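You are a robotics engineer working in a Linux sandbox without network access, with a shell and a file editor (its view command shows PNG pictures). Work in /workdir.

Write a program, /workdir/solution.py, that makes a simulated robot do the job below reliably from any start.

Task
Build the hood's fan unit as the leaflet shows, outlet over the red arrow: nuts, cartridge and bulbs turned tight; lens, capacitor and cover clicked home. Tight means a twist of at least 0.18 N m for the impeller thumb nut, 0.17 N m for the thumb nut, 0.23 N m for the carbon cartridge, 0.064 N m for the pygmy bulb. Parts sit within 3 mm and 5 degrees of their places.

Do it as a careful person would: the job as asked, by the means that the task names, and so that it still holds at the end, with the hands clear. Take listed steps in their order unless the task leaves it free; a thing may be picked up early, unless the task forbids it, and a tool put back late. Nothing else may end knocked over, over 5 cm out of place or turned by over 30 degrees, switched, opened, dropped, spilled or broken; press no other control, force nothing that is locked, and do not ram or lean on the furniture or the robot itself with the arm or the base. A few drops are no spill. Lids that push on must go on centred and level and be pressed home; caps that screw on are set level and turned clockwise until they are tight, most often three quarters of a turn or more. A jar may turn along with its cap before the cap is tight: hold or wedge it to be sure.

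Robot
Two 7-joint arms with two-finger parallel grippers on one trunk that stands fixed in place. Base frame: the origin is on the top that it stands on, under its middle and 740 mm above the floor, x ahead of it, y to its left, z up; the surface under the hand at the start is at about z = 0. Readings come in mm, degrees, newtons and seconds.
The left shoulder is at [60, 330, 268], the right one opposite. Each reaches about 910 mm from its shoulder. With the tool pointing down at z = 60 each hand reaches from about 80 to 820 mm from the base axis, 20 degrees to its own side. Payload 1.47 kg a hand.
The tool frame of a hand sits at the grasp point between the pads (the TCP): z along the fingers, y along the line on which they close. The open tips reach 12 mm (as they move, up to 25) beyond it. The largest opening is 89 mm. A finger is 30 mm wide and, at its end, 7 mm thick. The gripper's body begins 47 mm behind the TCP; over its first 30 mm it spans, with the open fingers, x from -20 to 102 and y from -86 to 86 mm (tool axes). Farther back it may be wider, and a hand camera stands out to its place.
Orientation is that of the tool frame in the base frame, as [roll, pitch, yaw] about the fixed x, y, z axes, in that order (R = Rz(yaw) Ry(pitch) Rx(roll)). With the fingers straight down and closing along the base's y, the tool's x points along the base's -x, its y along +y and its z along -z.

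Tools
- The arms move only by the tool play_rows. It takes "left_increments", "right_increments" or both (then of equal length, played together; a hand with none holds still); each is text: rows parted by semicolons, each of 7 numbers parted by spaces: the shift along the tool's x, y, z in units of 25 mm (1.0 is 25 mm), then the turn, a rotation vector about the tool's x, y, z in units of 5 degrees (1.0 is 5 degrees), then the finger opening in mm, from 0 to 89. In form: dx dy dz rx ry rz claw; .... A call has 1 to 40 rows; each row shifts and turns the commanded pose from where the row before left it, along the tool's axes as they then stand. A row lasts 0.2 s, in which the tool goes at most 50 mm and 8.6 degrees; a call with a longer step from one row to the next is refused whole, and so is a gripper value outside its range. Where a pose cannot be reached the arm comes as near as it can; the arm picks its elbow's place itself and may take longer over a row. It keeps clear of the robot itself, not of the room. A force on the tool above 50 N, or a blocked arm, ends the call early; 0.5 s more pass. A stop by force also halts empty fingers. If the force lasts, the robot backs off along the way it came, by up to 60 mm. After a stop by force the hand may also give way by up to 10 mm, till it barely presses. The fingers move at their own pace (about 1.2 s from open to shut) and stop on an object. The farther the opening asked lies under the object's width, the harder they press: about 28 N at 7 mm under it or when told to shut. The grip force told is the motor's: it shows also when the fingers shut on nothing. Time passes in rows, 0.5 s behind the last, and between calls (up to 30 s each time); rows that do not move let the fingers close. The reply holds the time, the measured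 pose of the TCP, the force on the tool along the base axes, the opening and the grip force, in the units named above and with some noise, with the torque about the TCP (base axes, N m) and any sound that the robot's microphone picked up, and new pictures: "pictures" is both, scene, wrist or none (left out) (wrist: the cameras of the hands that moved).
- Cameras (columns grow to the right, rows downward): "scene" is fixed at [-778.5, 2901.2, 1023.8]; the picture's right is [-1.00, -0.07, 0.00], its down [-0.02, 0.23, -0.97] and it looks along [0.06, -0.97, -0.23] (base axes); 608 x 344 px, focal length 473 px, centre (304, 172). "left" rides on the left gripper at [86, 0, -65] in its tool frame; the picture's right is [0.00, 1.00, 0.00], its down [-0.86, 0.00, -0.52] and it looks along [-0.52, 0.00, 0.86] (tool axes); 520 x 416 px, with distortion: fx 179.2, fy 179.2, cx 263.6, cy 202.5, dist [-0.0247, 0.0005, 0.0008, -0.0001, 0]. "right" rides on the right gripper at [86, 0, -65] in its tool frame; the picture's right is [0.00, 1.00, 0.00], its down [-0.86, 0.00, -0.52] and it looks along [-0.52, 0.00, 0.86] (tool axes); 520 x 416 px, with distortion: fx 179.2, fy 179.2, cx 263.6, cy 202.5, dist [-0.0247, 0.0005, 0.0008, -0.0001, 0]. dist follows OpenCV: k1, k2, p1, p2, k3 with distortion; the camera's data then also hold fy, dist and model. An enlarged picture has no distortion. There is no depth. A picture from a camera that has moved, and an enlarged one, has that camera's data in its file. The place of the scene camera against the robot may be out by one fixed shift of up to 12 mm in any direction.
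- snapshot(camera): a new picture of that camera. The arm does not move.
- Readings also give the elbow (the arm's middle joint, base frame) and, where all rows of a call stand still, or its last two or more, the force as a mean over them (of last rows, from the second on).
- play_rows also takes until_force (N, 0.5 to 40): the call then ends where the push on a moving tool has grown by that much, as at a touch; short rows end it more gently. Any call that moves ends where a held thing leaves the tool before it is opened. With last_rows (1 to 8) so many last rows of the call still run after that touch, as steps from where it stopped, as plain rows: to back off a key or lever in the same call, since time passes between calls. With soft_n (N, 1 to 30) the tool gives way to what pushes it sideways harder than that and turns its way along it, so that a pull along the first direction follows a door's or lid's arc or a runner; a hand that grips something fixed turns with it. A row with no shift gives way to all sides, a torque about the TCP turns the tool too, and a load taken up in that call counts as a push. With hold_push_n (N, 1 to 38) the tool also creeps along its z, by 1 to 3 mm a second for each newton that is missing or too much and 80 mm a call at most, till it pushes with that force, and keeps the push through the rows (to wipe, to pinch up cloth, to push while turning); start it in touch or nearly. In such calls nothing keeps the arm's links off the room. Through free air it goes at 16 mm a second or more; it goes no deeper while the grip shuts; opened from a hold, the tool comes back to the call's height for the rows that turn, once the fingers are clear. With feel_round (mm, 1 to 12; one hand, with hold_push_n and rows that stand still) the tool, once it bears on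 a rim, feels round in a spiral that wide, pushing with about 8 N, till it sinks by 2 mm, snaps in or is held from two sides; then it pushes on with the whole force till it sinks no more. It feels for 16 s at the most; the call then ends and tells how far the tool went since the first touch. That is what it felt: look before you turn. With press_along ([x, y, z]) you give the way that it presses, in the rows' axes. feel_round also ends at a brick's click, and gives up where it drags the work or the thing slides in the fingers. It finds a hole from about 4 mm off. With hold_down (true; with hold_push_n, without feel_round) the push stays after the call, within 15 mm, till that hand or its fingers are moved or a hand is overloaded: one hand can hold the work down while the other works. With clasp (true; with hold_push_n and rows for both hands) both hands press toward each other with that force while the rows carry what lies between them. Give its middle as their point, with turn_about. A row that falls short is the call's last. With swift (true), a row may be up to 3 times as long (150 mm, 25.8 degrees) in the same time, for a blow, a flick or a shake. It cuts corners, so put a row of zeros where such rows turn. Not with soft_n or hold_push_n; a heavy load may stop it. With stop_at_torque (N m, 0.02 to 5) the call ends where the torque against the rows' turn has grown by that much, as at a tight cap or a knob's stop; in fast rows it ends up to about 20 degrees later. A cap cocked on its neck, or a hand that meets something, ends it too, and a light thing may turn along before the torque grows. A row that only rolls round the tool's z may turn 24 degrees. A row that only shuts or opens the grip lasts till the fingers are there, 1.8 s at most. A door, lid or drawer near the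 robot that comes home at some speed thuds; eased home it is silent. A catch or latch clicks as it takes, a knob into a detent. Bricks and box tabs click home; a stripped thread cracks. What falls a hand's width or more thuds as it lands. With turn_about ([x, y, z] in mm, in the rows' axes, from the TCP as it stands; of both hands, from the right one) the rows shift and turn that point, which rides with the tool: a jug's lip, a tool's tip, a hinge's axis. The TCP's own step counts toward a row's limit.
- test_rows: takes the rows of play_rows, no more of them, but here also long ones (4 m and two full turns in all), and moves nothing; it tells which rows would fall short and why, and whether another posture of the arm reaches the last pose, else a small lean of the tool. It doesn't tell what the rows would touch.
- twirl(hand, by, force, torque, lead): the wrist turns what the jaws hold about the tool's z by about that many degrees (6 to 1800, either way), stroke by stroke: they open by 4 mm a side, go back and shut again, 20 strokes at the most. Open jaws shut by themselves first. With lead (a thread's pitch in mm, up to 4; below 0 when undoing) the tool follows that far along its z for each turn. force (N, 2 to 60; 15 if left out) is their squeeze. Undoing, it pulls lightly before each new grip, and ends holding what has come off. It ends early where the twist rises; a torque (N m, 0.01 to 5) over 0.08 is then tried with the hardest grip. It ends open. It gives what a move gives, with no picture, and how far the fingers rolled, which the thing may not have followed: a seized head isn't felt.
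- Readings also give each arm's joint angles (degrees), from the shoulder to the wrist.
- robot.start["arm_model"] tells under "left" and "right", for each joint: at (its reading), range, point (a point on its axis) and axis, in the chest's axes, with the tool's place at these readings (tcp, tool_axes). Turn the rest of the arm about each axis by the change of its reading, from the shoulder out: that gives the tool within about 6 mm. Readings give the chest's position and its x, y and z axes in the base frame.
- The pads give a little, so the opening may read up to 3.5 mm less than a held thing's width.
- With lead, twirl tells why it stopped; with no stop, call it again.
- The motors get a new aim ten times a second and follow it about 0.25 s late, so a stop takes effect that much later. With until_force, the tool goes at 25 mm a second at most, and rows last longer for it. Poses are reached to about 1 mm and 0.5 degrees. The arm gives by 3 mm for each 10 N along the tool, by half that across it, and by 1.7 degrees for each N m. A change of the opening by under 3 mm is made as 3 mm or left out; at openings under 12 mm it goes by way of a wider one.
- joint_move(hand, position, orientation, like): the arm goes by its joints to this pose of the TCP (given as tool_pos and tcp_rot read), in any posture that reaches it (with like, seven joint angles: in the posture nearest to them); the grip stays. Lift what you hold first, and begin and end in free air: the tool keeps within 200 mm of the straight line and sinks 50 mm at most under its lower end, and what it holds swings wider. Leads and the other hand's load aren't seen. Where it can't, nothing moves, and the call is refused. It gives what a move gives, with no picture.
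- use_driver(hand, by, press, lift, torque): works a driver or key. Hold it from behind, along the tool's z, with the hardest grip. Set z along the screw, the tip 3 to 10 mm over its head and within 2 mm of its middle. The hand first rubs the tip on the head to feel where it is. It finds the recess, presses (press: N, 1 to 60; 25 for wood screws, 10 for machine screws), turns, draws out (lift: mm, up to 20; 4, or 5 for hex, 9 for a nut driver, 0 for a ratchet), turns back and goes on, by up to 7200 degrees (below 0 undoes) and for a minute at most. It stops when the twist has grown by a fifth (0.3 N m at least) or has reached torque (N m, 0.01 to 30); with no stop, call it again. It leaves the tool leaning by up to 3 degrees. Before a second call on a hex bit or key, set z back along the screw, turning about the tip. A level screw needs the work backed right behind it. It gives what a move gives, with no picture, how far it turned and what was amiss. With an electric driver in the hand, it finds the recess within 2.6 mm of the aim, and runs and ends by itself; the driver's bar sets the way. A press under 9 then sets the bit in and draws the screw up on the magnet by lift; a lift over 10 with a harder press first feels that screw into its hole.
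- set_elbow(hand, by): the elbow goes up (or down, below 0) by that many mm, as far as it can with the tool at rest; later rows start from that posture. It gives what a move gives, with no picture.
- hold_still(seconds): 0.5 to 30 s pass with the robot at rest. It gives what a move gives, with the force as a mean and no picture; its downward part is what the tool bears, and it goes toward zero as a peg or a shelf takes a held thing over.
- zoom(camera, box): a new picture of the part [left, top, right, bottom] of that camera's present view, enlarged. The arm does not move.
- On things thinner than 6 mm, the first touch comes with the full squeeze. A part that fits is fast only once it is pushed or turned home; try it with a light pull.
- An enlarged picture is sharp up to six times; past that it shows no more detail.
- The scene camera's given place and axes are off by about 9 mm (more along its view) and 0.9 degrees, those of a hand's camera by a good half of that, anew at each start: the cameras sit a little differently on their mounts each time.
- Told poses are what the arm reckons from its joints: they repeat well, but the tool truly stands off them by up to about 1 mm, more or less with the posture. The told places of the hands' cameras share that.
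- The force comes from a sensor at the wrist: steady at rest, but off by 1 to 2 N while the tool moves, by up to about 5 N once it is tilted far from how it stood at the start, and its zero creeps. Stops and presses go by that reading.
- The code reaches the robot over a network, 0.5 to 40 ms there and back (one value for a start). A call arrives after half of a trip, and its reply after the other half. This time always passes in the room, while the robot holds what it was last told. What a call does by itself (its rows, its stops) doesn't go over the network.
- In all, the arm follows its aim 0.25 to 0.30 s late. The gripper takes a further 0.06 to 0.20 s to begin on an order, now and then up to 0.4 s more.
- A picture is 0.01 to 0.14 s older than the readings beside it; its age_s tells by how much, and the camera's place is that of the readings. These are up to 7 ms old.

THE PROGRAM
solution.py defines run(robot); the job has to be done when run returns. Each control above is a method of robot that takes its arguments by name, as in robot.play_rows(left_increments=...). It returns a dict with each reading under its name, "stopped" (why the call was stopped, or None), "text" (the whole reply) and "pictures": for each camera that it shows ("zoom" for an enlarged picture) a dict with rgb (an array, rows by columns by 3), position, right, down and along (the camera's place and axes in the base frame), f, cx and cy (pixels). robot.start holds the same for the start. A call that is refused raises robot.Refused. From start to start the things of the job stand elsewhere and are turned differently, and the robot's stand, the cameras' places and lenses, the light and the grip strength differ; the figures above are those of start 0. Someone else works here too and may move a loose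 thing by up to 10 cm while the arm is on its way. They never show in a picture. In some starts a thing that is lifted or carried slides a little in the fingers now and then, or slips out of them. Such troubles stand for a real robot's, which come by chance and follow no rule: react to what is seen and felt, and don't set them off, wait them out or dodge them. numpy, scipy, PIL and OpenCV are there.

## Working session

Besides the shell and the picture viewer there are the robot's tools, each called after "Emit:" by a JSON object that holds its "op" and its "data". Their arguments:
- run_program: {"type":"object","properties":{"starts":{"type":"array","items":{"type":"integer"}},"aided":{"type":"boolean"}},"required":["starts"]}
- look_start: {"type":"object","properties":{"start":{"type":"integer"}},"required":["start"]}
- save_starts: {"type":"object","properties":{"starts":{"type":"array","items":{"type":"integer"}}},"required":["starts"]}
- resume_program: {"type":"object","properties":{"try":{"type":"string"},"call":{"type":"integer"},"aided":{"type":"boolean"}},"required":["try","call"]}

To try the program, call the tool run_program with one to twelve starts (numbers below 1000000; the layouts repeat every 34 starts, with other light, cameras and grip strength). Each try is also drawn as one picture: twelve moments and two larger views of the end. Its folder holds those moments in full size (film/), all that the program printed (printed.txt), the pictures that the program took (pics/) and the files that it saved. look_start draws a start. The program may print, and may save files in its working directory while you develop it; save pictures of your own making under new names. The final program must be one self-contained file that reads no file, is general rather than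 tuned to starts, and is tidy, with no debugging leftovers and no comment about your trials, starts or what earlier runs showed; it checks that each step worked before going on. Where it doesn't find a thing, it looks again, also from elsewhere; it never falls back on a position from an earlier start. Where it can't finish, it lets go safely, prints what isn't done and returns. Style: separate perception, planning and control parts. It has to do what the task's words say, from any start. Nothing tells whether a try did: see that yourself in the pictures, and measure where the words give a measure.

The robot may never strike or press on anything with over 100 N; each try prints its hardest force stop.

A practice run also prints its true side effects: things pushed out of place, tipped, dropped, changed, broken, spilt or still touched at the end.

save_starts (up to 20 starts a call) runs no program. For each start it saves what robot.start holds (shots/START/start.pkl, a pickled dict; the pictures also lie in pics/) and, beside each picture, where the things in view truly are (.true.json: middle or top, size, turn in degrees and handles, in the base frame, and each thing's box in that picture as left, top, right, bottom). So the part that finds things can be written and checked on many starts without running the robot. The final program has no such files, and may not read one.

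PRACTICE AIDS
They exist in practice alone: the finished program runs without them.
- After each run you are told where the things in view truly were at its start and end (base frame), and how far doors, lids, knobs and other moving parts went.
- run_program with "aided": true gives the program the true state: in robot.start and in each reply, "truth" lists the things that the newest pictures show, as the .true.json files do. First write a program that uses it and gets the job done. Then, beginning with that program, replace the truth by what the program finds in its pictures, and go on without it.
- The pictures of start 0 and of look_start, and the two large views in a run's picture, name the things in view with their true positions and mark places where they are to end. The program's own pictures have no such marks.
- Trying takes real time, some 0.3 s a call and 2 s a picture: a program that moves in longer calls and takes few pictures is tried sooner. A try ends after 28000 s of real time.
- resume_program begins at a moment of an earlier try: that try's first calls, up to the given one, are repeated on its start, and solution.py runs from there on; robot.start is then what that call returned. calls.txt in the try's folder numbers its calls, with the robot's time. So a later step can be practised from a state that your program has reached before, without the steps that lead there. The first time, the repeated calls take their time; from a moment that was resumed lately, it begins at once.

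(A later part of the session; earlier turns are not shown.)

Emit:
{"op": "run_program", "data": {"starts": [140,142,144,145,148,149,159,168]}}

```text
start 140: the program ran to its end; ended at 1523 s after 1011 calls; force stops 0; side effects: none; picture: runs/038_start140/film.png
truly, at the start (base frame, mm): fan plate middle [350.0, -123.0, 60.0], turned -91.0 degrees; rubber grommet middle [211.0, 298.0, 5.0], turned 63.0 degrees; rubber grommet middle [406.0, 66.0, 5.0], turned -172.0 degrees; rubber grommet middle [391.0, 115.0, 5.0], turned 105.0 degrees; fan motor middle [57.0, 215.0, 30.0], turned 88.0 degrees; impeller middle [171.0, 131.0, 18.0], turned 86.0 degrees; fan housing middle [548.0, 312.0, 45.0], turned 131.0 degrees; fan guard middle [248.0, -417.0, 11.0], turned -113.0 degrees; impeller thumb nut middle [225.0, 247.0, 14.0], turned 142.0 degrees; thumb nut middle [97.0, -91.0, 9.0], turned 52.0 degrees; thumb nut middle [302.0, -602.0, 9.0], turned 46.0 degrees; carbon cartridge middle [484.0, -355.0, 20.0], turned -90.0 degrees; pygmy bulb middle [528.0, 49.0, 33.0], turned -88.0 degrees; pygmy bulb middle [530.0, -7.0, 33.0], turned -88.0 degrees; lamp lens middle [519.0, -520.0, 25.0], turned -141.0 degrees; capacitor middle [517.0, -238.0, 12.0], turned -100.0 degrees
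truly, at the end (base frame, mm): fan plate middle [350.0, -123.0, 60.0], turned -91.0 degrees; rubber grommet middle [360.0, -110.0, 17.0], turned 61.0 degrees; rubber grommet middle [415.0, -80.0, 17.0], turned -139.0 degrees; rubber grommet middle [361.0, -47.0, 17.0], turned 119.0 degrees; impeller middle [380.0, -79.0, 78.0], turned -154.0 degrees; fan housing middle [385.0, -80.0, 57.0], turned -91.0 degrees; fan guard middle [379.0, -80.0, 113.0], turned 89.0 degrees; impeller thumb nut middle [379.0, -79.0, 82.0], turned 111.0 degrees; thumb nut middle [380.0, 10.0, 115.0], turned -56.0 degrees; thumb nut middle [378.0, -168.0, 115.0], turned -28.0 degrees; carbon cartridge middle [379.0, -80.0, 126.0], turned -1.0 degrees; pygmy bulb middle [412.0, -236.0, 51.0], turned -61.0 degrees; pygmy bulb middle [342.0, -235.0, 51.0], turned -31.0 degrees; lamp lens middle [377.0, -236.0, 50.0], turned 89.0 degrees; capacitor middle [260.0, -152.0, 38.0], turned 134.0 degrees; terminal cover middle [261.0, -32.0, 23.0], turned 89.0 degrees
0.11  0.68] 75.9 76 22.8 [ 0.  -1.1  0.5]
[927 1379] confirm lens [-0.98  0.75] 0.806 450 0.0
[931 1388] in hand [ 1.01 -0.4  -1.5 ] [-0.34  0.05  0.14] 0.772 449
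[934 1393] set down 0.309
[937 1396] == lens left 10 3.142 3.181 True
[940 1404] no glide True
[944 1411] confirm lens [-3.98 -0.7 ] 0.646 450 0.0
[946 1414] confirm lens [-0.22  0.22] 0.529 512 0.007
[948 1418] gripped [-0.39  0.81 -0.66] 50.4 50 22.7 [ 1.2  1.  -1.8]
[949 1418] confirm lens [-0.83  2.01] 0.565 604 0.0
[953 1425] in hand [-0.11  0.27 -0.2 ] [-0.02 -0.21  0.2 ] 0.749 612
[954 1425] plate [ 0.99 -0.08 -1.15] [-0.   0.   0.5] 0.76 2320
[956 1434] pushed 3 [0.55 1.74 6.4 ] [0.1 0.1 0.9]
[957 1435] pushed 8 [0.65 1.64 5.4 ] [-0.3  0.4  0.2]
[959 1454] pushed 8 [-2.35  0.54 -0.4 ] [ 0.   5.8 13.2]
lens: the left arm did not get through: out of reach
lens: the left arm did not get through: out of reach
[968 1464] REFUSED joint_move was refused: it found no way there; nothing moved
[970 1470] no glide True
[983 1479] plate match [0.98 0.29] 0.9 3573
[984 1485] no glide True
[984 1485] REFUSED joint_move was refused: it found no way there; nothing moved
[992 1497] on guide 0 [0.06 0.36 0.51] 0.782 735
[992 1497] fitted lens False True [0.06 0.36 0.51]
[999 1511] HEARD ['heard: snap']
[999 1511] pressed 30.0 [ 2.02 -1.37  0.41] [-4.8 10.5 23.6] False
[1003 1514] on guide 0 [ 1.71  0.48 -0.75] 0.741 432
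[1003 1514] on guide 4 [ 1.69  0.42 -0.75] 0.747 432
[1003 1514] on guide 8 [1.62 0.4  0.18] 0.774 436
[1003 1514] on guide 12 [1.74 0.3  5.77] 0.4 626
[1003 1514] on guide 16 [ 0.99  1.32 15.32] 0.257 608
[1003 1514] on guide 20 [ 0.9   1.42 19.37] 0.327 608
[1003 1514] on guide 24 [ 1.85  0.47 24.28] 0.429 609
[1003 1514] on guide 28 [ 1.82  0.39 27.03] 0.349 608
[1003 1514] on guide 32 [ 1.37 -0.03 30.63] 0.297 607
[1003 1514] on guide 36 [ 0.94 -0.43 32.34] 0.295 610
[1003 1514] on guide 40 [ 0.36 -1.18 39.39] 0.222 613
[1003 1514] on guide 44 [ 0.08 -0.09 44.23] 0.15 622
[1003 1514] on guide 48 [-0.21 -0.02 46.1 ] 0.191 627
[1003 1514] on guide 52 [-0.06 -0.49 50.8 ] 0.152 616
[1003 1514] on guide 56 [-0.26 -0.64 55.74] 0.157 593
[1003 1514] on guide 60 [-0.4   0.44 63.3 ] 0.215 559
[1003 1514] on guide 64 [ 0.4   1.41 67.86] 0.317 501
[1003 1514] on guide 68 [-0.51  0.33 72.57] 0.477 470
[1003 1514] fitted lens True True [ 1.71  0.48 -0.75]
[1005 1517] REFUSED joint_move was refused: it found no way there; nothing moved
The fan unit is built.
[1007 1523] END real 2672 cpu 131 mem 370

start 142: the program ran to its end; ended at 1902 s after 1215 calls; force stops 0; side effects: none; picture: runs/038_start142/film.png
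truly, at the start (base frame, mm): fan plate middle [344.0, -110.0, 60.0], turned -90.0 degrees; rubber grommet middle [170.0, 33.0, 5.0], turned -51.0 degrees; rubber grommet middle [287.0, 185.0, 5.0], turned 42.0 degrees; rubber grommet middle [187.0, -238.0, 5.0], turned -112.0 degrees; fan motor middle [73.0, 108.0, 30.0], turned -84.0 degrees; impeller middle [261.0, 357.0, 18.0], turned 124.0 degrees; fan housing middle [481.0, 213.0, 45.0], turned -175.0 degrees; fan guard middle [284.0, -417.0, 11.0], turned -87.0 degrees; impeller thumb nut middle [415.0, 392.0, 14.0], turned 53.0 degrees; thumb nut middle [118.0, -515.0, 9.0], turned 20.0 degrees; thumb nut middle [156.0, -339.0, 9.0], turned -21.0 degrees; carbon cartridge middle [462.0, -386.0, 20.0], turned -92.0 degrees; pygmy bulb middle [308.0, 81.0, 13.0], turned 129.0 degrees; pygmy bulb middle [529.0, -29.0, 33.0], turned -93.0 degrees; lamp lens middle [486.0, -569.0, 25.0], turned -78.0 degrees; capacitor middle [533.0, -232.0, 12.0], turned -39.0 degrees
truly, at the end (base frame, mm): fan plate middle [344.0, -110.0, 60.0], turned -90.0 degrees; rubber grommet middle [408.0, -65.0, 17.0], turned 39.0 degrees; rubber grommet middle [353.0, -34.0, 17.0], turned -117.0 degrees; rubber grommet middle [353.0, -96.0, 17.0], turned -139.0 degrees; impeller middle [371.0, -64.0, 78.0], turned 123.0 degrees; fan housing middle [379.0, -64.0, 57.0], turned -90.0 degrees; fan guard middle [372.0, -64.0, 113.0], turned 90.0 degrees; impeller thumb nut middle [372.0, -65.0, 82.0], turned 147.0 degrees; thumb nut middle [372.0, -154.0, 115.0], turned 89.0 degrees; thumb nut middle [372.0, 24.0, 115.0], turned 90.0 degrees; carbon cartridge middle [372.0, -64.0, 126.0], turned -180.0 degrees; pygmy bulb middle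 [407.0, -222.0, 51.0], turned 130.0 degrees; pygmy bulb middle [337.0, -222.0, 51.0], turned -48.0 degrees; lamp lens middle [372.0, -222.0, 50.0], turned -89.0 degrees; capacitor middle [254.0, -140.0, 38.0], turned -155.0 degrees; terminal cover middle [254.0, -20.0, 23.0], turned -90.0 degrees
 1717] gripped [-0.53 -0.22  0.31] 24.8 24.8 22.0 [ 0.  -1.2 -0.7]
[1092 1717] confirm capacitor [ 0.42 -0.66] 0.594 96 0.01
[1096 1724] in hand [-0.28 -0.18  0.08] [0.27 1.03 0.08] 0.663 95
[1099 1729] set down 0.626
[1102 1732] == capacitor left 6 1.018 1.701 True
[1104 1735] REFUSED joint_move was refused: it found no way there; nothing moved
[1106 1741] no glide True
[1110 1750] confirm capacitor [-3.41 -0.75] 0.8 145 0.052
[1112 1753] confirm capacitor [-0.7   0.76] 0.764 144 0.035
[1115 1757] gripped [ 0.63 -0.44 -0.39] 24.5 24.8 22.1 [-0.1 -0.7  1.1]
[1116 1757] confirm capacitor [-0.39  0.75] 0.683 60 0.011
[1120 1764] in hand [-0.02 -0.21 -0.62] [ 0.4  -0.02 -0.04] 0.759 58
[1121 1764] plate [-2.84  0.37  0.08] [-0.    0.   -0.72] 0.885 1809
[1123 1769] pushed 3 [ 0.62 -0.37 -1.29] [ 0.9 -1.1  0.1]
[1131 1784] HEARD ['heard: snap']
[1131 1784] pressed 30.0 [ 0.86  0.48 -0.11] [ 0.3 -0.2 -0.8] True
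[1135 1787] on guide 0 [ 0.65 -0.55 -0.46] 0.96 99
[1135 1787] fitted capacitor True True [ 0.65 -0.55 -0.46]
[1135 1787] #### SAVED before lens real 2805 cpu 215 mem 361
[1137 1788] REFUSED joint_move was refused: it found no way there; nothing moved
[1139 1794] no glide True
[1143 1799] confirm lens [ 0.54 -0.76] 0.715 666 0.007
[1143 1799] ends lens [np.float32(0.43523026), np.float32(0.43835783)] 1.0
[1143 1799] == lens right 14 1.083 1.029 False
[1146 1826] confirm lens [-1.05  0.22] 0.743 644 0.0
[1148 1829] confirm lens [ 0.26 -0.21] 0.675 676 0.0
[1150 1833] gripped [-0.78  0.43  0.58] 76.2 76 23.1 [-0.1 -1.1 -0.8]
[1151 1833] confirm lens [-0.93 -0.1 ] 0.672 607 0.007
[1155 1842] in hand [ 0.45  0.53 -1.64] [ 0.72 -0.88  0.29] 0.922 606
[1157 1846] set down 1.293
[1160 1849] == lens right 17 3.105 3.011 True
[1163 1854] confirm lens [-0.11 -0.93] 0.671 332 0.0
[1165 1857] confirm lens [-0.35 -0.07] 0.647 373 0.0
[1167 1861] gripped [0.09 0.75 0.15] 50.0 50 23.6 [ 0.4 -1.1 -0.5]
[1168 1861] confirm lens [ 0.26 -0.03] 0.531 377 0.0
[1172 1868] in hand [-0.68  0.13  0.87] [-0.54  1.71 -1.07] 0.788 367
[1173 1868] plate [3.11 0.88 0.45] [ 0.   -0.    0.61] 0.812 2215
[1176 1877] pushed 3 [-0.1   0.46  6.4 ] [ 0.4 -1.2 -1.3]
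[1177 1879] pushed 8 [-0.4  -0.34  0.4 ] [-0.4 -3.  -0.1]
[1187 1894] HEARD ['heard: snap']
[1187 1894] pressed 30.0 [ 0.37  0.2  -0.86] [-0.9 -1.7  0.8] True
[1191 1897] on guide 0 [-0.62 -0.55 -2.1 ] 0.929 336
[1191 1897] fitted lens True True [-0.62 -0.55 -2.1 ]
The fan unit is built.
[1194 1902] END real 2934 cpu 241 mem 361

start 144: the program ran to its end; ended at 1243 s after 807 calls; force stops 0; side effects: none; picture: runs/038_start144/film.png
truly, at the start (base frame, mm): fan plate middle [305.0, -125.0, 60.0], turned -83.0 degrees; rubber grommet middle [248.0, 89.0, 5.0], turned -14.0 degrees; rubber grommet middle [363.0, 80.0, 5.0], turned -54.0 degrees; fan motor middle [441.0, 364.0, 30.0], turned -63.0 degrees; impeller middle [263.0, 235.0, 18.0], turned -92.0 degrees; fan housing middle [506.0, 189.0, 45.0], turned -92.0 degrees; fan guard middle [264.0, -459.0, 11.0], turned 6.0 degrees; impeller thumb nut middle [149.0, 254.0, 14.0], turned -148.0 degrees; thumb nut middle [366.0, -600.0, 9.0], turned -13.0 degrees; thumb nut middle [523.0, -572.0, 9.0], turned -23.0 degrees; carbon cartridge middle [456.0, -382.0, 20.0], turned 8.0 degrees; pygmy bulb middle [307.0, 91.0, 13.0], turned 83.0 degrees; pygmy bulb middle [163.0, 95.0, 13.0], turned 94.0 degrees; lamp lens middle [503.0, -492.0, 38.0], turned -88.0 degrees; capacitor middle [496.0, -209.0, 12.0], turned -174.0 degrees; terminal cover middle [508.0, -124.0, 11.0], turned -79.0 degrees
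truly, at the end (base frame, mm): fan plate middle [305.0, -126.0, 60.0], turned -84.0 degrees; rubber grommet middle [306.0, -49.0, 17.0], turned 25.0 degrees; rubber grommet middle [363.0, -73.0, 17.0], turned -64.0 degrees; fan motor middle [322.0, -70.0, 51.0], turned 35.0 degrees; impeller middle [328.0, -78.0, 78.0], turned 174.0 degrees; fan housing middle [335.0, -77.0, 57.0], turned -84.0 degrees; fan guard middle [326.0, -78.0, 113.0], turned -84.0 degrees; impeller thumb nut middle [327.0, -78.0, 82.0], turned -94.0 degrees; thumb nut middle [338.0, -166.0, 115.0], turned -161.0 degrees; carbon cartridge middle [326.0, -78.0, 126.0], turned 7.0 degrees; pygmy bulb middle [380.0, -230.0, 51.0], turned 177.0 degrees; pygmy bulb middle [310.0, -238.0, 51.0], turned -6.0 degrees; lamp lens middle [345.0, -234.0, 50.0], turned -84.0 degrees; capacitor middle [219.0, -166.0, 38.0], turned -74.0 degrees; terminal cover middle [205.0, -46.0, 23.0], turned -83.0 degrees
  2.1]
[704 1082] HEARD ['heard: snap']
[704 1082] pressed 30.0 [ 0.14  0.62 -0.84] [-0.7 -0.8  2.1] True
[708 1084] on guide 0 [ 0.5   0.04 -1.78] 0.975 160
[708 1084] fitted cover True True [ 0.5   0.04 -1.78]
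[708 1084] #### SAVED before capacitor real 1849 cpu 97 mem 362
[711 1093] confirm capacitor [0.17 0.48] 0.782 147 0.052
[711 1093] ends capacitor [np.float32(-0.05354774), np.float32(1.3774072)] -1.0
[711 1093] == capacitor left 9 1.491 1.025 False
[714 1107] no glide True
[718 1117] confirm capacitor [-0.57 -0.17] 0.788 146 0.0
[721 1121] confirm capacitor [-0.2  -0.16] 0.8 145 0.0
[723 1126] gripped [ 0.89  0.45 -0.39] 24.8 24.8 27.2 [ 0.1 -0.5  0.2]
[724 1126] confirm capacitor [-0.27 -0.21] 0.768 95 0.0
[728 1133] in hand [ 1.13 -0.21  1.54] [ 0.29 -1.86  0.6 ] 0.691 94
[730 1137] set down -1.295
[733 1140] == capacitor left 3 1.437 1.029 True
[736 1144] confirm capacitor [ 2.04 -2.46] 0.857 133 0.009
[738 1148] confirm capacitor [ 0.3  -0.24] 0.869 137 0.017
[740 1151] gripped [-0.78  0.52 -0.49] 24.3 24.8 26.7 [-0.2 -0.4  0. ]
[741 1151] confirm capacitor [-0.39  0.55] 0.881 84 0.053
[745 1159] in hand [-0.66  0.27 -0.31] [-1.13  1.01  0.2 ] 0.58 81
[746 1159] plate [-0.71 -0.78  0.18] [ 0.   -0.    0.06] 0.91 1027
[748 1163] pushed 3 [-0.08  0.27  1.3 ] [-0.1 -0.6  0. ]
[758 1179] HEARD ['heard: snap']
[758 1179] pressed 30.0 [ 0.25 -0.02  0.01] [-0.6  0.3  1.3] True
[762 1181] on guide 0 [0.08 0.18 0.3 ] 0.98 100
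[762 1181] fitted capacitor True True [0.08 0.18 0.3 ]
[762 1181] #### SAVED before lens real 1956 cpu 111 mem 362
[765 1190] no glide True
[769 1195] confirm lens [0.22 0.51] 0.868 676 0.027
[769 1195] ends lens [np.float32(0.52697384), np.float32(0.30194414)] 1.0
[769 1195] == lens right 11 3.014 3.021 True
[772 1198] confirm lens [0.02 0.21] 0.728 676 0.0
[774 1201] confirm lens [-0.23 -0.21] 0.732 592 0.0
[776 1205] gripped [-0.58  0.16  0.08] 49.9 50 23.4 [0.2 0.3 0.5]
[777 1205] confirm lens [-0.19 -0.84] 0.512 471 0.0
[781 1210] in hand [-0.57 -0.   -0.4 ] [-0.12  0.49  0.11] 0.794 470
[782 1210] plate [ 0.81  1.27 -0.25] [ 0.   -0.    0.03] 0.85 2561
[785 1220] pushed 3 [-0.38 -0.74  5.46] [ 1.5 -1.6 -0.5]
[786 1222] pushed 8 [-0.08 -0.64  1.46] [ 1.4 -2.1  1.5]
[795 1235] HEARD ['heard: snap']
[795 1235] pressed 30.0 [ 0.76  0.56 -0.45] [0.4 0.3 0.6] True
[799 1238] on guide 0 [-0.39  0.01 -1.65] 0.779 320
[799 1238] fitted lens True True [-0.39  0.01 -1.65]
The fan unit is built.
[802 1243] END real 2029 cpu 116 mem 362

start 145: the program ran to its end; ended at 561 s after 387 calls; force stops 0; side effects: none; picture: runs/038_start145/film.png
truly, at the start (base frame, mm): fan plate middle [344.0, -110.0, 60.0], turned -90.0 degrees; rubber grommet middle [88.0, -34.0, 5.0], turned -100.0 degrees; rubber grommet middle [159.0, -19.0, 5.0], turned 99.0 degrees; rubber grommet middle [166.0, -154.0, 5.0], turned -11.0 degrees; fan motor middle [261.0, 126.0, 30.0], turned -117.0 degrees; impeller middle [235.0, 355.0, 18.0], turned -3.0 degrees; fan housing middle [469.0, 198.0, 45.0], turned -89.0 degrees; fan guard middle [282.0, -389.0, 11.0], turned -86.0 degrees; impeller thumb nut middle [158.0, 180.0, 14.0], turned -9.0 degrees; thumb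 nut middle [102.0, -212.0, 9.0], turned -62.0 degrees; thumb nut middle [257.0, -611.0, 9.0], turned -130.0 degrees; carbon cartridge middle [467.0, -346.0, 20.0], turned -89.0 degrees; pygmy bulb middle [463.0, 381.0, 13.0], turned -25.0 degrees; pygmy bulb middle [620.0, 136.0, 13.0], turned -6.0 degrees; lamp lens middle [503.0, -476.0, 25.0], turned -95.0 degrees; capacitor middle [512.0, -243.0, 12.0], turned 7.0 degrees
truly, at the end (base frame, mm): fan plate middle [344.0, -110.0, 60.0], turned -90.0 degrees; fan motor middle [261.0, 126.0, 30.0], turned -117.0 degrees; impeller middle [235.0, 355.0, 18.0], turned -3.0 degrees; fan housing middle [469.0, 198.0, 45.0], turned -89.0 degrees; fan guard middle [282.0, -389.0, 11.0], turned -86.0 degrees; impeller thumb nut middle [158.0, 180.0, 14.0], turned -9.0 degrees; thumb nut middle [102.0, -212.0, 9.0], turned -62.0 degrees; carbon cartridge middle [467.0, -346.0, 20.0], turned -89.0 degrees; pygmy bulb middle [463.0, 381.0, 13.0], turned -25.0 degrees; pygmy bulb middle [620.0, 136.0, 13.0], turned -6.0 degrees; lamp lens middle [503.0, -476.0, 25.0], turned -95.0 degrees; capacitor middle [512.0, -243.0, 12.0], turned 7.0 degrees; terminal cover middle [520.0, -179.0, 11.0], turned -28.0 degrees
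rommet [ 0.16 -0.38] 0.877 187 0.107
[311 440] sighted []
[311 440] sighted []
[311 440] sighted []
grommet 3: there is no way to take the grommet
[324 459] no glide True
[324 459] REFUSED joint_move was refused: it found no way there; nothing moved
[332 466] fallen [(0.73, [371.0, -88.0, 21.0], 90), (0.73, [371.0, -88.0, 21.0], 90), (0.68, [371.0, -88.0, 21.0], 90), (0.66, [371.0, -88.0, 21.0], 89), (0.65, [371.0, -88.0, 21.0], 90), (0.62, [371.0, -88.0, 21.0], 90)]
[332 466] confirm bulb holder [0.48 0.25] 0.899 931 0.033
[332 466] confirm capacitor [0.55 0.57] 0.881 353 0.003
[332 466] confirm cover [0.8  0.86] 0.943 525 0.017
[332 466] confirm grommet [ 0.05 -0.15] 0.915 188 0.184
[332 466] sighted []
[332 466] sighted []
[332 466] sighted []
grommet 3: there is no way to take the grommet
[338 482] REFUSED joint_move was refused: it found no way there; nothing moved
[340 488] no glide True
[348 498] no glide True
[355 504] fallen [(0.7, [370.0, -89.0, 21.0], 90), (0.7, [370.0, -89.0, 21.0], 90), (0.68, [370.0, -89.0, 21.0], 90), (0.67, [370.0, -89.0, 19.0], 90), (0.64, [370.0, -89.0, 20.0], 91), (0.63, [370.0, -89.0, 20.0], 92)]
[355 504] confirm bulb holder [-1.14 -0.28] 0.896 791 0.021
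[355 504] confirm capacitor [-0.85  0.19] 0.989 270 0.0
[355 504] confirm cover [-1.02 -0.13] 0.987 392 0.011
[355 504] confirm grommet [-0.04  0.07] 0.893 159 0.179
[355 504] sighted []
[355 504] sighted []
[355 504] sighted []
grommet 3: there is no way to take the grommet
[356 517] no glide True
[364 528] no glide True
[364 528] REFUSED joint_move was refused: it found no way there; nothing moved
[372 536] REFUSED joint_move was refused: it found no way there; nothing moved
[374 542] no glide True
[381 548] fallen [(0.76, [370.0, -90.0, 24.0], 88), (0.76, [370.0, -90.0, 24.0], 88), (0.73, [370.0, -90.0, 24.0], 88), (0.72, [370.0, -90.0, 24.0], 92), (0.7, [370.0, -90.0, 24.0], 92), (0.69, [370.0, -90.0, 24.0], 94)]
[381 548] confirm bulb holder [ 0.36 -0.11] 0.896 905 0.018
[381 548] confirm capacitor [ 0.11 -0.63] 0.843 402 0.003
[381 548] confirm cover [ 0.28 -0.43] 0.89 572 0.053
[381 548] confirm grommet [0.01 0.  ] 0.968 187 0.167
[381 548] sighted []
[381 548] sighted []
[381 548] sighted []
grommet 3: there is no way to take the grommet
Giving up: the grommet 3 couldn't be fitted
Not done: grommet 3, motor, impeller, impeller nut, housing, guard, thumb nut 1, thumb nut 2, cartridge, bulb 1, bulb 2, cover, capacitor, lens
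[382 561] END real 761 cpu 121 mem 372

start 148: the program ran to its end; ended at 1523 s after 960 calls; force stops 0; side effects: none; picture: runs/038_start148/film.png
truly, at the start (base frame, mm): fan plate middle [252.0, -198.0, 60.0], turned -91.0 degrees; rubber grommet middle [88.0, -211.0, 5.0], turned -46.0 degrees; rubber grommet middle [28.0, -188.0, 5.0], turned 170.0 degrees; rubber grommet middle [243.0, 38.0, 5.0], turned -95.0 degrees; fan motor middle [160.0, 33.0, 30.0], turned -69.0 degrees; impeller middle [4.0, 176.0, 18.0], turned 134.0 degrees; fan housing middle [379.0, 238.0, 45.0], turned 173.0 degrees; fan guard middle [109.0, -528.0, 11.0], turned 22.0 degrees; impeller thumb nut middle [164.0, 270.0, 14.0], turned 149.0 degrees; thumb nut middle [540.0, -639.0, 9.0], turned -33.0 degrees; thumb nut middle [304.0, -481.0, 9.0], turned -79.0 degrees; carbon cartridge middle [493.0, -526.0, 20.0], turned 80.0 degrees; pygmy bulb middle [423.0, 73.0, 13.0], turned 80.0 degrees; pygmy bulb middle [437.0, -136.0, 33.0], turned -86.0 degrees; lamp lens middle [325.0, -645.0, 25.0], turned 157.0 degrees; capacitor middle [439.0, -231.0, 12.0], turned -75.0 degrees
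truly, at the end (base frame, mm): fan plate middle [253.0, -198.0, 60.0], turned -91.0 degrees; rubber grommet middle [318.0, -155.0, 17.0], turned 23.0 degrees; fan housing middle [289.0, -155.0, 57.0], turned -91.0 degrees; fan guard middle [281.0, -153.0, 113.0], turned 89.0 degrees; thumb nut middle [280.0, -243.0, 115.0], turned 166.0 degrees; thumb nut middle [284.0, -65.0, 115.0], turned -30.0 degrees; carbon cartridge middle [281.0, -153.0, 126.0], turned -1.0 degrees; pygmy bulb middle [313.0, -312.0, 51.0], turned 169.0 degrees; pygmy bulb middle [243.0, -310.0, 51.0], turned 30.0 degrees; lamp lens middle [278.0, -311.0, 50.0], turned -92.0 degrees; capacitor middle [162.0, -226.0, 38.0], turned 87.0 degrees; terminal cover middle [165.0, -106.0, 23.0], turned 89.0 degrees
e from here; it does with the tool
[823 1303] no glide False
capacitor: the left arm found no way down
[828 1311] in hand [ 0.77  0.08 -0.39] [-0.06  0.11  0.2 ] 0.983 59
[831 1316] set down 0.349
[837 1326] no glide True
[850 1336] plate match [1.94 0.13] 0.92 3921
[851 1344] no glide True
[870 1357] confirm capacitor [ 1.84 -0.44] 0.987 398 0.0
[870 1357] sighted []
[870 1357] sighted []
[870 1357] sighted []
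[870 1357] == capacitor left 5 2.52 7.757 True
[873 1364] confirm capacitor [0.35 0.42] 0.889 108 0.009
[876 1368] confirm capacitor [0.26 0.35] 0.954 108 0.026
[878 1372] gripped [ 0.39  0.1  -0.36] 24.4 24.8 27.6 [-0.3 -0.4 -0.1]
[879 1372] confirm capacitor [-0.2   0.04] 0.891 64 0.0
[883 1380] in hand [ 0.1  -0.11 -1.22] [ 0.36 -2.38 -0.1 ] 0.871 62
[884 1380] plate [1.09 0.54 0.9 ] [ 0.   -0.   -0.08] 0.782 1172
[886 1384] pushed 3 [ 0.72 -0.46 13.49] [-0.6 -1.   0.1]
[888 1404] HEARD ['heard: snap']
[888 1404] pushed 8 [ 0.32 -0.46  0.49] [-0.6 -1.3 -2.4]
[892 1407] on guide 0 [-0.   -0.44  0.16] 0.82 100
[892 1407] fitted capacitor True True [-0.   -0.44  0.16]
[892 1407] #### SAVED before lens real 2424 cpu 124 mem 345
[894 1409] REFUSED joint_move was refused: it found no way there; nothing moved
[899 1423] confirm lens [0.58 1.27] 0.99 676 0.007
[899 1423] ends lens [np.float32(0.40991879), np.float32(0.42334366)] -1.0
[899 1423] == lens right 14 1.059 1.008 False
[902 1444] confirm lens [-0.45 -1.49] 0.884 647 0.0
[906 1449] confirm lens [-0.01  0.43] 0.659 676 0.0
[908 1453] gripped [ 0.16  0.08 -0.32] 76.0 76 22.9 [-0.1 -0.2  0.4]
[909 1453] confirm lens [ 0.11 -0.02] 0.689 606 0.0
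[913 1461] in hand [ 0.72  0.23 -0.7 ] [ 1.03 -0.6   0.27] 0.934 605
[916 1466] set down 1.091
[919 1469] == lens right 17 3.27 3.017 True
[922 1474] confirm lens [-0.45  1.11] 0.779 332 0.0
[924 1477] confirm lens [-0.04 -0.46] 0.726 384 0.0
[926 1481] gripped [0.79 0.87 0.15] 50.1 50 22.7 [-0.1 -1.   0.1]
[927 1481] confirm lens [ 0.77 -0.17] 0.625 388 0.0
[931 1487] in hand [-0.31 -0.33  0.22] [-0.49  0.25 -0.53] 0.801 388
[932 1487] plate [ 1.72 -0.91 -1.46] [-0.    0.    0.34] 0.869 2227
[935 1496] pushed 3 [ 0.19 -0.31  7.54] [0.7 1.  0.8]
[936 1498] pushed 8 [ 0.49 -0.21  1.94] [0.4 1.3 2.2]
[946 1514] HEARD ['heard: snap']
[946 1514] pressed 30.0 [0.46 0.28 0.22] [ 0.2 -0.8  0.3] True
[950 1517] on guide 0 [ 0.5   0.97 -0.93] 0.929 419
[950 1517] fitted lens True True [ 0.5   0.97 -0.93]
The fan unit is built.
[953 1523] END real 2528 cpu 146 mem 345

start 149: the program ran to its end; ended at 1295 s after 854 calls; force stops 0; side effects: none; picture: runs/038_start149/film.png
truly, at the start (base frame, mm): fan plate middle [350.0, -15.0, 60.0], turned -86.0 degrees; rubber grommet middle [156.0, 223.0, 5.0], turned 106.0 degrees; rubber grommet middle [80.0, 178.0, 5.0], turned 15.0 degrees; rubber grommet middle [91.0, 112.0, 5.0], turned -162.0 degrees; fan motor middle [287.0, 230.0, 30.0], turned -73.0 degrees; impeller middle [308.0, 430.0, 18.0], turned -3.0 degrees; fan housing middle [472.0, 269.0, 45.0], turned -91.0 degrees; fan guard middle [304.0, -290.0, 11.0], turned -90.0 degrees; impeller thumb nut middle [29.0, 103.0, 14.0], turned 90.0 degrees; thumb nut middle [162.0, -198.0, 9.0], turned 139.0 degrees; thumb nut middle [82.0, -175.0, 9.0], turned 88.0 degrees; carbon cartridge middle [471.0, -259.0, 20.0], turned -90.0 degrees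; pygmy bulb middle [538.0, 94.0, 33.0], turned -95.0 degrees; pygmy bulb middle [533.0, 38.0, 33.0], turned -95.0 degrees; lamp lens middle [382.0, -458.0, 25.0], turned 68.0 degrees; capacitor middle [512.0, -447.0, 12.0], turned 97.0 degrees
truly, at the end (base frame, mm): fan plate middle [350.0, -15.0, 60.0], turned -86.0 degrees; rubber grommet middle [411.0, 35.0, 17.0], turned -126.0 degrees; fan motor middle [384.0, 33.0, 51.0], turned -87.0 degrees; impeller middle [374.0, 32.0, 78.0], turned 108.0 degrees; fan housing middle [381.0, 32.0, 57.0], turned -86.0 degrees; fan guard middle [374.0, 31.0, 113.0], turned -86.0 degrees; thumb nut middle [368.0, 121.0, 115.0], turned 84.0 degrees; thumb nut middle [381.0, -57.0, 115.0], turned -109.0 degrees; carbon cartridge middle [374.0, 31.0, 126.0], turned -176.0 degrees; pygmy bulb middle [421.0, -122.0, 51.0], turned 14.0 degrees; pygmy bulb middle [351.0, -127.0, 51.0], turned 4.0 degrees; lamp lens middle [386.0, -124.0, 50.0], turned 95.0 degrees; capacitor middle [262.0, -51.0, 38.0], turned 136.0 degrees; terminal cover middle [253.0, 68.0, 23.0], turned -86.0 degrees
83 1.46] 0.735 147 0.009
[760 1115] ends capacitor [np.float32(1.1747515), np.float32(1.3872612)] 1.0
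[760 1115] == capacitor right 6 1.282 1.429 True
[763 1124] confirm capacitor [-0.59 -0.36] 0.786 145 0.052
[765 1128] confirm capacitor [-0.5 -0.6] 0.972 144 0.052
[767 1131] gripped [0.29 0.12 0.21] 24.8 24.8 22.5 [ 0. -1.  0.]
[768 1131] confirm capacitor [ 0.17 -1.09] 0.969 65 0.062
[772 1140] in hand [ 1.32 -0.04  0.74] [-0.04 -0.21 -0.24] 0.935 62
[773 1140] plate [ 0.77 -1.1  -0.  ] [-0.  -0.  -0.5] 0.827 1347
[775 1145] pushed 3 [ 0.03 -0.27 -0.18] [-0.4 -0.9  1.4]
[783 1160] HEARD ['heard: snap']
[783 1160] pressed 30.0 [-0.18  0.01  0.54] [-1.3 -0.3  1.2] True
[787 1162] on guide 0 [-0.16  0.44  0.17] 1.0 99
[787 1162] fitted capacitor True True [-0.16  0.44  0.17]
[787 1162] #### SAVED before lens real 2068 cpu 107 mem 365
[790 1169] confirm lens [ 0.14 -0.19] 1.014 676 0.013
[790 1169] ends lens [np.float32(0.46606636), np.float32(0.45549536)] 1.0
[790 1169] == lens right 19 1.147 1.247 False
[793 1194] confirm lens [-1.17  0.66] 0.888 676 0.013
[796 1198] confirm lens [1.12 1.42] 0.816 528 0.0
[798 1201] gripped [ 0.8  -0.21  0.81] 76.0 76 23.2 [-0.2 -0.9  0.6]
[799 1201] confirm lens [-0.97  0.03] 0.53 395 0.0
[803 1211] in hand [-1.97 -0.51  2.13] [-0.76  0.55 -0.29] 0.601 384
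[806 1216] set down 3.084
[809 1218] == lens left 10 3.069 3.063 True
[811 1220] REFUSED joint_move was refused: it found no way there; nothing moved
[813 1227] no glide True
[817 1232] confirm lens [ 0.4 -2.7] 0.581 452 0.0
[819 1235] confirm lens [ 1.59 -1.24] 0.538 590 0.0
[821 1239] gripped [-0.07  0.26 -0.36] 50.0 50 22.9 [-0.3  0.5 -0.6]
[822 1239] confirm lens [1.26 1.26] 0.711 596 0.0
[826 1250] in hand [0.97 0.41 0.06] [-0.93 -1.27  0.04] 0.794 586
[827 1250] plate [-1.37  1.75 -0.26] [0.   0.   0.35] 0.773 2844
[829 1258] pushed 3 [ 0.68 -0.75  9.28] [-0.5  0.5  0. ]
[830 1260] pushed 8 [ 0.98 -0.55  8.28] [-0.4  0.4 -0.2]
[831 1265] STOPPED stopped in row 3 (left hand): it sank and bears again, or is held from two sides; the commanded pose is now the measured one
[832 1266] pushed 8 [2.48 1.85 0.28] [-1.8  1.5  4.9]
[840 1284] HEARD ['heard: snap']
[840 1284] pressed 30.0 [ 0.45  0.04 -0.13] [-0.8  0.9  0.2] True
[844 1287] on guide 0 [ 0.11  0.36 -0.46] 0.884 368
[844 1287] fitted lens True True [ 0.11  0.36 -0.46]
[846 1288] REFUSED joint_move was refused: it found no way there; nothing moved
The fan unit is built.
[848 1295] END real 2235 cpu 133 mem 365

start 159: the program ran to its end; ended at 1866 s after 1215 calls; force stops 0; side effects: none; picture: runs/038_start159/film.png
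truly, at the start (base frame, mm): fan plate middle [293.0, 244.0, 60.0], turned -87.0 degrees; rubber grommet middle [344.0, 505.0, 5.0], turned 29.0 degrees; rubber grommet middle [219.0, 482.0, 5.0], turned 168.0 degrees; fan motor middle [76.0, 450.0, 30.0], turned 166.0 degrees; impeller middle [200.0, 659.0, 18.0], turned 96.0 degrees; fan housing middle [488.0, 550.0, 45.0], turned 107.0 degrees; fan guard middle [167.0, -38.0, 11.0], turned -175.0 degrees; impeller thumb nut middle [320.0, 701.0, 14.0], turned -112.0 degrees; thumb nut middle [536.0, -152.0, 9.0], turned -46.0 degrees; thumb nut middle [339.0, 7.0, 9.0], turned -174.0 degrees; carbon cartridge middle [429.0, -34.0, 20.0], turned -90.0 degrees; pygmy bulb middle [471.0, 384.0, 33.0], turned -94.0 degrees; pygmy bulb middle [472.0, 256.0, 13.0], turned -21.0 degrees; lamp lens middle [419.0, -145.0, 38.0], turned -90.0 degrees; capacitor middle [472.0, 128.0, 12.0], turned 100.0 degrees; terminal cover middle [466.0, 199.0, 11.0], turned -95.0 degrees
truly, at the end (base frame, mm): fan plate middle [297.0, 260.0, 60.0], turned -87.0 degrees; rubber grommet middle [359.0, 309.0, 17.0], turned -90.0 degrees; rubber grommet middle [302.0, 337.0, 17.0], turned 79.0 degrees; fan motor middle [318.0, 314.0, 51.0], turned 32.0 degrees; impeller middle [322.0, 306.0, 78.0], turned 20.0 degrees; fan housing middle [329.0, 306.0, 57.0], turned -87.0 degrees; fan guard middle [324.0, 307.0, 113.0], turned -87.0 degrees; impeller thumb nut middle [323.0, 307.0, 82.0], turned -12.0 degrees; thumb nut middle [328.0, 218.0, 115.0], turned 125.0 degrees; thumb nut middle [318.0, 396.0, 115.0], turned 3.0 degrees; carbon cartridge middle [324.0, 307.0, 126.0], turned 2.0 degrees; pygmy bulb middle [367.0, 152.0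, 51.0], turned 48.0 degrees; pygmy bulb middle [297.0, 148.0, 51.0], turned 146.0 degrees; lamp lens middle [332.0, 150.0, 50.0], turned -86.0 degrees; capacitor middle [209.0, 225.0, 38.0], turned 2.0 degrees; terminal cover middle [202.0, 345.0, 23.0], turned -87.0 degrees
citor slipped out
[1108 1710] no glide True
[1122 1726] no glide True
[1122 1726] REFUSED joint_move was refused: it found no way there; nothing moved
[1130 1735] fallen [(0.6, [488.0, 131.0, 12.0], 90), (0.6, [488.0, 131.0, 12.0], 90), (0.6, [488.0, 131.0, 12.0], 90), (0.6, [488.0, 131.0, 12.0], 90), (0.6, [488.0, 131.0, 12.0], 90), (0.57, [489.0, 131.0, 12.0], 90)]
[1130 1735] confirm leaflet [2.93 1.85] 0.559 467 0.032
[1130 1735] confirm capacitor [0.   0.01] 0.755 396 0.069
[1130 1735] sighted []
[1130 1735] sighted []
[1130 1735] sighted []
[1133 1750] confirm capacitor [ 4.   -0.08] 0.699 146 0.0
[1133 1750] ends capacitor [np.float32(1.2425127), np.float32(1.3959465)] 1.0
[1133 1750] == capacitor left 5 6.608 2.116 True
[1136 1755] confirm capacitor [ 0.12 -0.2 ] 0.907 108 0.0
[1138 1758] confirm capacitor [-0.5   0.01] 0.88 108 0.009
[1140 1762] gripped [0.47 0.41 0.24] 24.8 24.8 22.9 [-1.1  0.   0.3]
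[1141 1762] confirm capacitor [0.7  0.26] 0.817 82 0.0
[1145 1768] in hand [-0.07 -0.18 -1.39] [0.35 0.56 0.1 ] 0.965 85
[1146 1768] plate [-0.36  0.28 -0.12] [-0.   -0.   -0.42] 0.821 903
[1148 1773] pushed 3 [ 0.71 -0.31  2.27] [-1.2  0.9  2.1]
[1154 1784] no glide True
[1154 1784] REFUSED joint_move was refused: it found no way there; nothing moved
[1163 1801] HEARD ['heard: snap']
[1163 1801] pressed 30.0 [-0.65  0.97  0.03] [-0.8 -0.3  1.1] True
[1167 1804] on guide 0 [-1.23  0.09 -0.88] 0.918 98
[1167 1804] fitted capacitor True True [-1.23  0.09 -0.88]
[1167 1804] #### SAVED before lens real 2936 cpu 191 mem 365
[1170 1807] confirm lens [-0.85 -0.61] 1.006 676 0.007
[1170 1807] ends lens [np.float32(0.50031614), np.float32(0.26305914)] 1.0
[1170 1807] == lens right 11 3.012 3.062 True
[1173 1812] confirm lens [0.9  0.44] 0.722 676 0.0
[1177 1817] confirm lens [-0.47 -1.08] 0.596 600 0.02
[1179 1821] gripped [0.02 0.12 0.18] 50.0 50 23.2 [-0.6  0.4  0.9]
[1180 1821] confirm lens [ 0.14 -0.1 ] 0.523 469 0.0
[1184 1827] in hand [-0.43 -0.17 -0.63] [-0.05  0.36  0.06] 0.809 470
[1185 1827] plate [-0.33  2.16  0.48] [0.   0.   0.59] 0.836 2706
[1187 1836] pushed 3 [ 0.94 -0.1   4.61] [-0.2  0.5 -0.9]
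[1196 1854] HEARD ['heard: snap']
[1196 1854] pressed 30.0 [ 0.56  0.75 -1.29] [-0.6 -0.5  0.7] True
[1200 1857] on guide 0 [ 0.01 -0.03 -1.79] 1.084 332
[1200 1857] fitted lens True True [ 0.01 -0.03 -1.79]
[1202 1858] REFUSED joint_move was refused: it found no way there; nothing moved
The fan unit is built.
[1204 1866] END real 3011 cpu 197 mem 365

start 168: the program ran to its end; ended at 586 s after 398 calls; force stops 0; side effects: none; picture: runs/038_start168/film.png
truly, at the start (base frame, mm): fan plate middle [280.0, -232.0, 60.0], turned -1.0 degrees; rubber grommet middle [232.0, 291.0, 5.0], turned -180.0 degrees; rubber grommet middle [541.0, -11.0, 5.0], turned 67.0 degrees; rubber grommet middle [469.0, -105.0, 5.0], turned 148.0 degrees; fan motor middle [333.0, -20.0, 30.0], turned -123.0 degrees; impeller middle [257.0, 154.0, 18.0], turned -73.0 degrees; fan housing middle [534.0, 192.0, 45.0], turned 21.0 degrees; fan guard middle [503.0, -625.0, 11.0], turned 10.0 degrees; impeller thumb nut middle [302.0, 311.0, 14.0], turned -172.0 degrees; thumb nut middle [280.0, -467.0, 9.0], turned -149.0 degrees; thumb nut middle [333.0, -522.0, 9.0], turned 111.0 degrees; carbon cartridge middle [482.0, -443.0, 20.0], turned -85.0 degrees; pygmy bulb middle [499.0, -320.0, 13.0], turned -6.0 degrees; pygmy bulb middle [447.0, 3.0, 13.0], turned -8.0 degrees; lamp lens middle [86.0, -504.0, 25.0], turned -62.0 degrees; capacitor middle [202.0, -407.0, 12.0], turned 175.0 degrees
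truly, at the end (base frame, mm): fan plate middle [306.0, -243.0, 60.0], turned -4.0 degrees; rubber grommet middle [189.0, -37.0, 9.0], turned 35.0 degrees; rubber grommet middle [225.0, -222.0, 21.0], turned -136.0 degrees; rubber grommet middle [265.0, -176.0, 17.0], turned -103.0 degrees; fan motor middle [333.0, -20.0, 30.0], turned -123.0 degrees; impeller middle [257.0, 154.0, 18.0], turned -73.0 degrees; fan housing middle [534.0, 192.0, 45.0], turned 21.0 degrees; fan guard middle [503.0, -625.0, 11.0], turned 10.0 degrees; impeller thumb nut middle [302.0, 311.0, 14.0], turned -172.0 degrees; thumb nut middle [280.0, -467.0, 9.0], turned -149.0 degrees; thumb nut middle [333.0, -522.0, 9.0], turned 111.0 degrees; carbon cartridge middle [482.0, -443.0, 20.0], turned -85.0 degrees; pygmy bulb middle [499.0, -320.0, 13.0], turned -6.0 degrees; pygmy bulb middle [447.0, 3.0, 13.0], turned -8.0 degrees; lamp lens middle [86.0, -504.0, 25.0], turned -62.0 degrees; capacitor middle [202.0, -407.0, 12.0], turned 175.0 degrees
 bulb [-0.9  -0.08] 0.775 293 0.124
[322 459] confirm grommet [ 1.56 -1.52] 0.82 139 0.092
[322 459] confirm grommet [ 0.06 -0.01] 0.789 237 0.229
[322 459] sighted []
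[322 459] sighted []
[322 459] sighted []
grommet 2: there is no way to take the grommet
[323 475] no glide True
[331 487] no glide True
[331 487] REFUSED joint_move was refused: it found no way there; nothing moved
[339 494] REFUSED joint_move was refused: it found no way there; nothing moved
[341 501] no glide True
[348 507] fallen [(0.65, [190.0, -37.0, 9.0], 90), (0.65, [190.0, -37.0, 9.0], 90), (0.63, [190.0, -37.0, 9.0], 90), (0.6, [190.0, -37.0, 10.0], 89), (0.58, [189.0, -36.0, 7.0], 75), (0.57, [189.0, -39.0, 6.0], 90)]
[348 507] confirm impeller [-0.33  2.35] 0.847 967 0.027
[348 507] confirm motor [0.51 0.34] 0.855 1148 0.073
[348 507] confirm grommet [-1.1   1.35] 0.914 210 0.169
[348 507] confirm grommet [ 0.06 -0.21] 0.842 177 0.16
[348 507] sighted []
[348 507] sighted []
[348 507] sighted []
grommet 2: there is no way to take the grommet
[366 528] fallen [(0.78, [190.0, -37.0, 9.0], 90), (0.78, [190.0, -37.0, 9.0], 90), (0.76, [190.0, -37.0, 8.0], 90), (0.53, [189.0, -36.0, 8.0], 25), (0.53, [189.0, -36.0, 4.0], 174), (0.53, [189.0, -36.0, 4.0], 180)]
[366 528] confirm impeller [-0.06  0.05] 0.993 860 0.009
[366 528] confirm motor [-0.11  0.11] 0.886 1101 0.041
[366 528] confirm grommet [-0.3   0.19] 0.948 213 0.163
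[366 528] confirm grommet [0.02 0.01] 0.973 188 0.058
[366 528] sighted []
[366 528] sighted []
[366 528] sighted []
grommet 2: there is no way to take the grommet
[367 545] no glide True
[374 555] REFUSED joint_move was refused: it found no way there; nothing moved
[376 562] no glide True
[389 572] fallen [(0.67, [189.0, -38.0, 6.0], 90), (0.67, [189.0, -38.0, 6.0], 90), (0.62, [190.0, -37.0, 9.0], 90), (0.55, [190.0, -36.0, 11.0], 89), (0.48, [190.0, -35.0, 14.0], 92), (0.46, [189.0, -37.0, 9.0], 67)]
[389 572] confirm impeller [-0.36 -0.32] 0.841 1051 0.031
[389 572] confirm motor [-0.07 -0.3 ] 0.849 1079 0.062
[389 572] confirm grommet [ 0.28 -0.41] 0.895 210 0.156
[389 572] confirm grommet [0.05 0.06] 0.922 205 0.088
[389 572] sighted []
[389 572] sighted []
[389 572] sighted []
grommet 2: there is no way to take the grommet
Giving up: the grommet 2 couldn't be fitted
Not done: grommet 2, grommet 3, motor, impeller, impeller nut, housing, guard, thumb nut 1, thumb nut 2, cartridge, bulb 1, bulb 2, cover, capacitor, lens
[390 586] END real 769 cpu 120 mem 363
```

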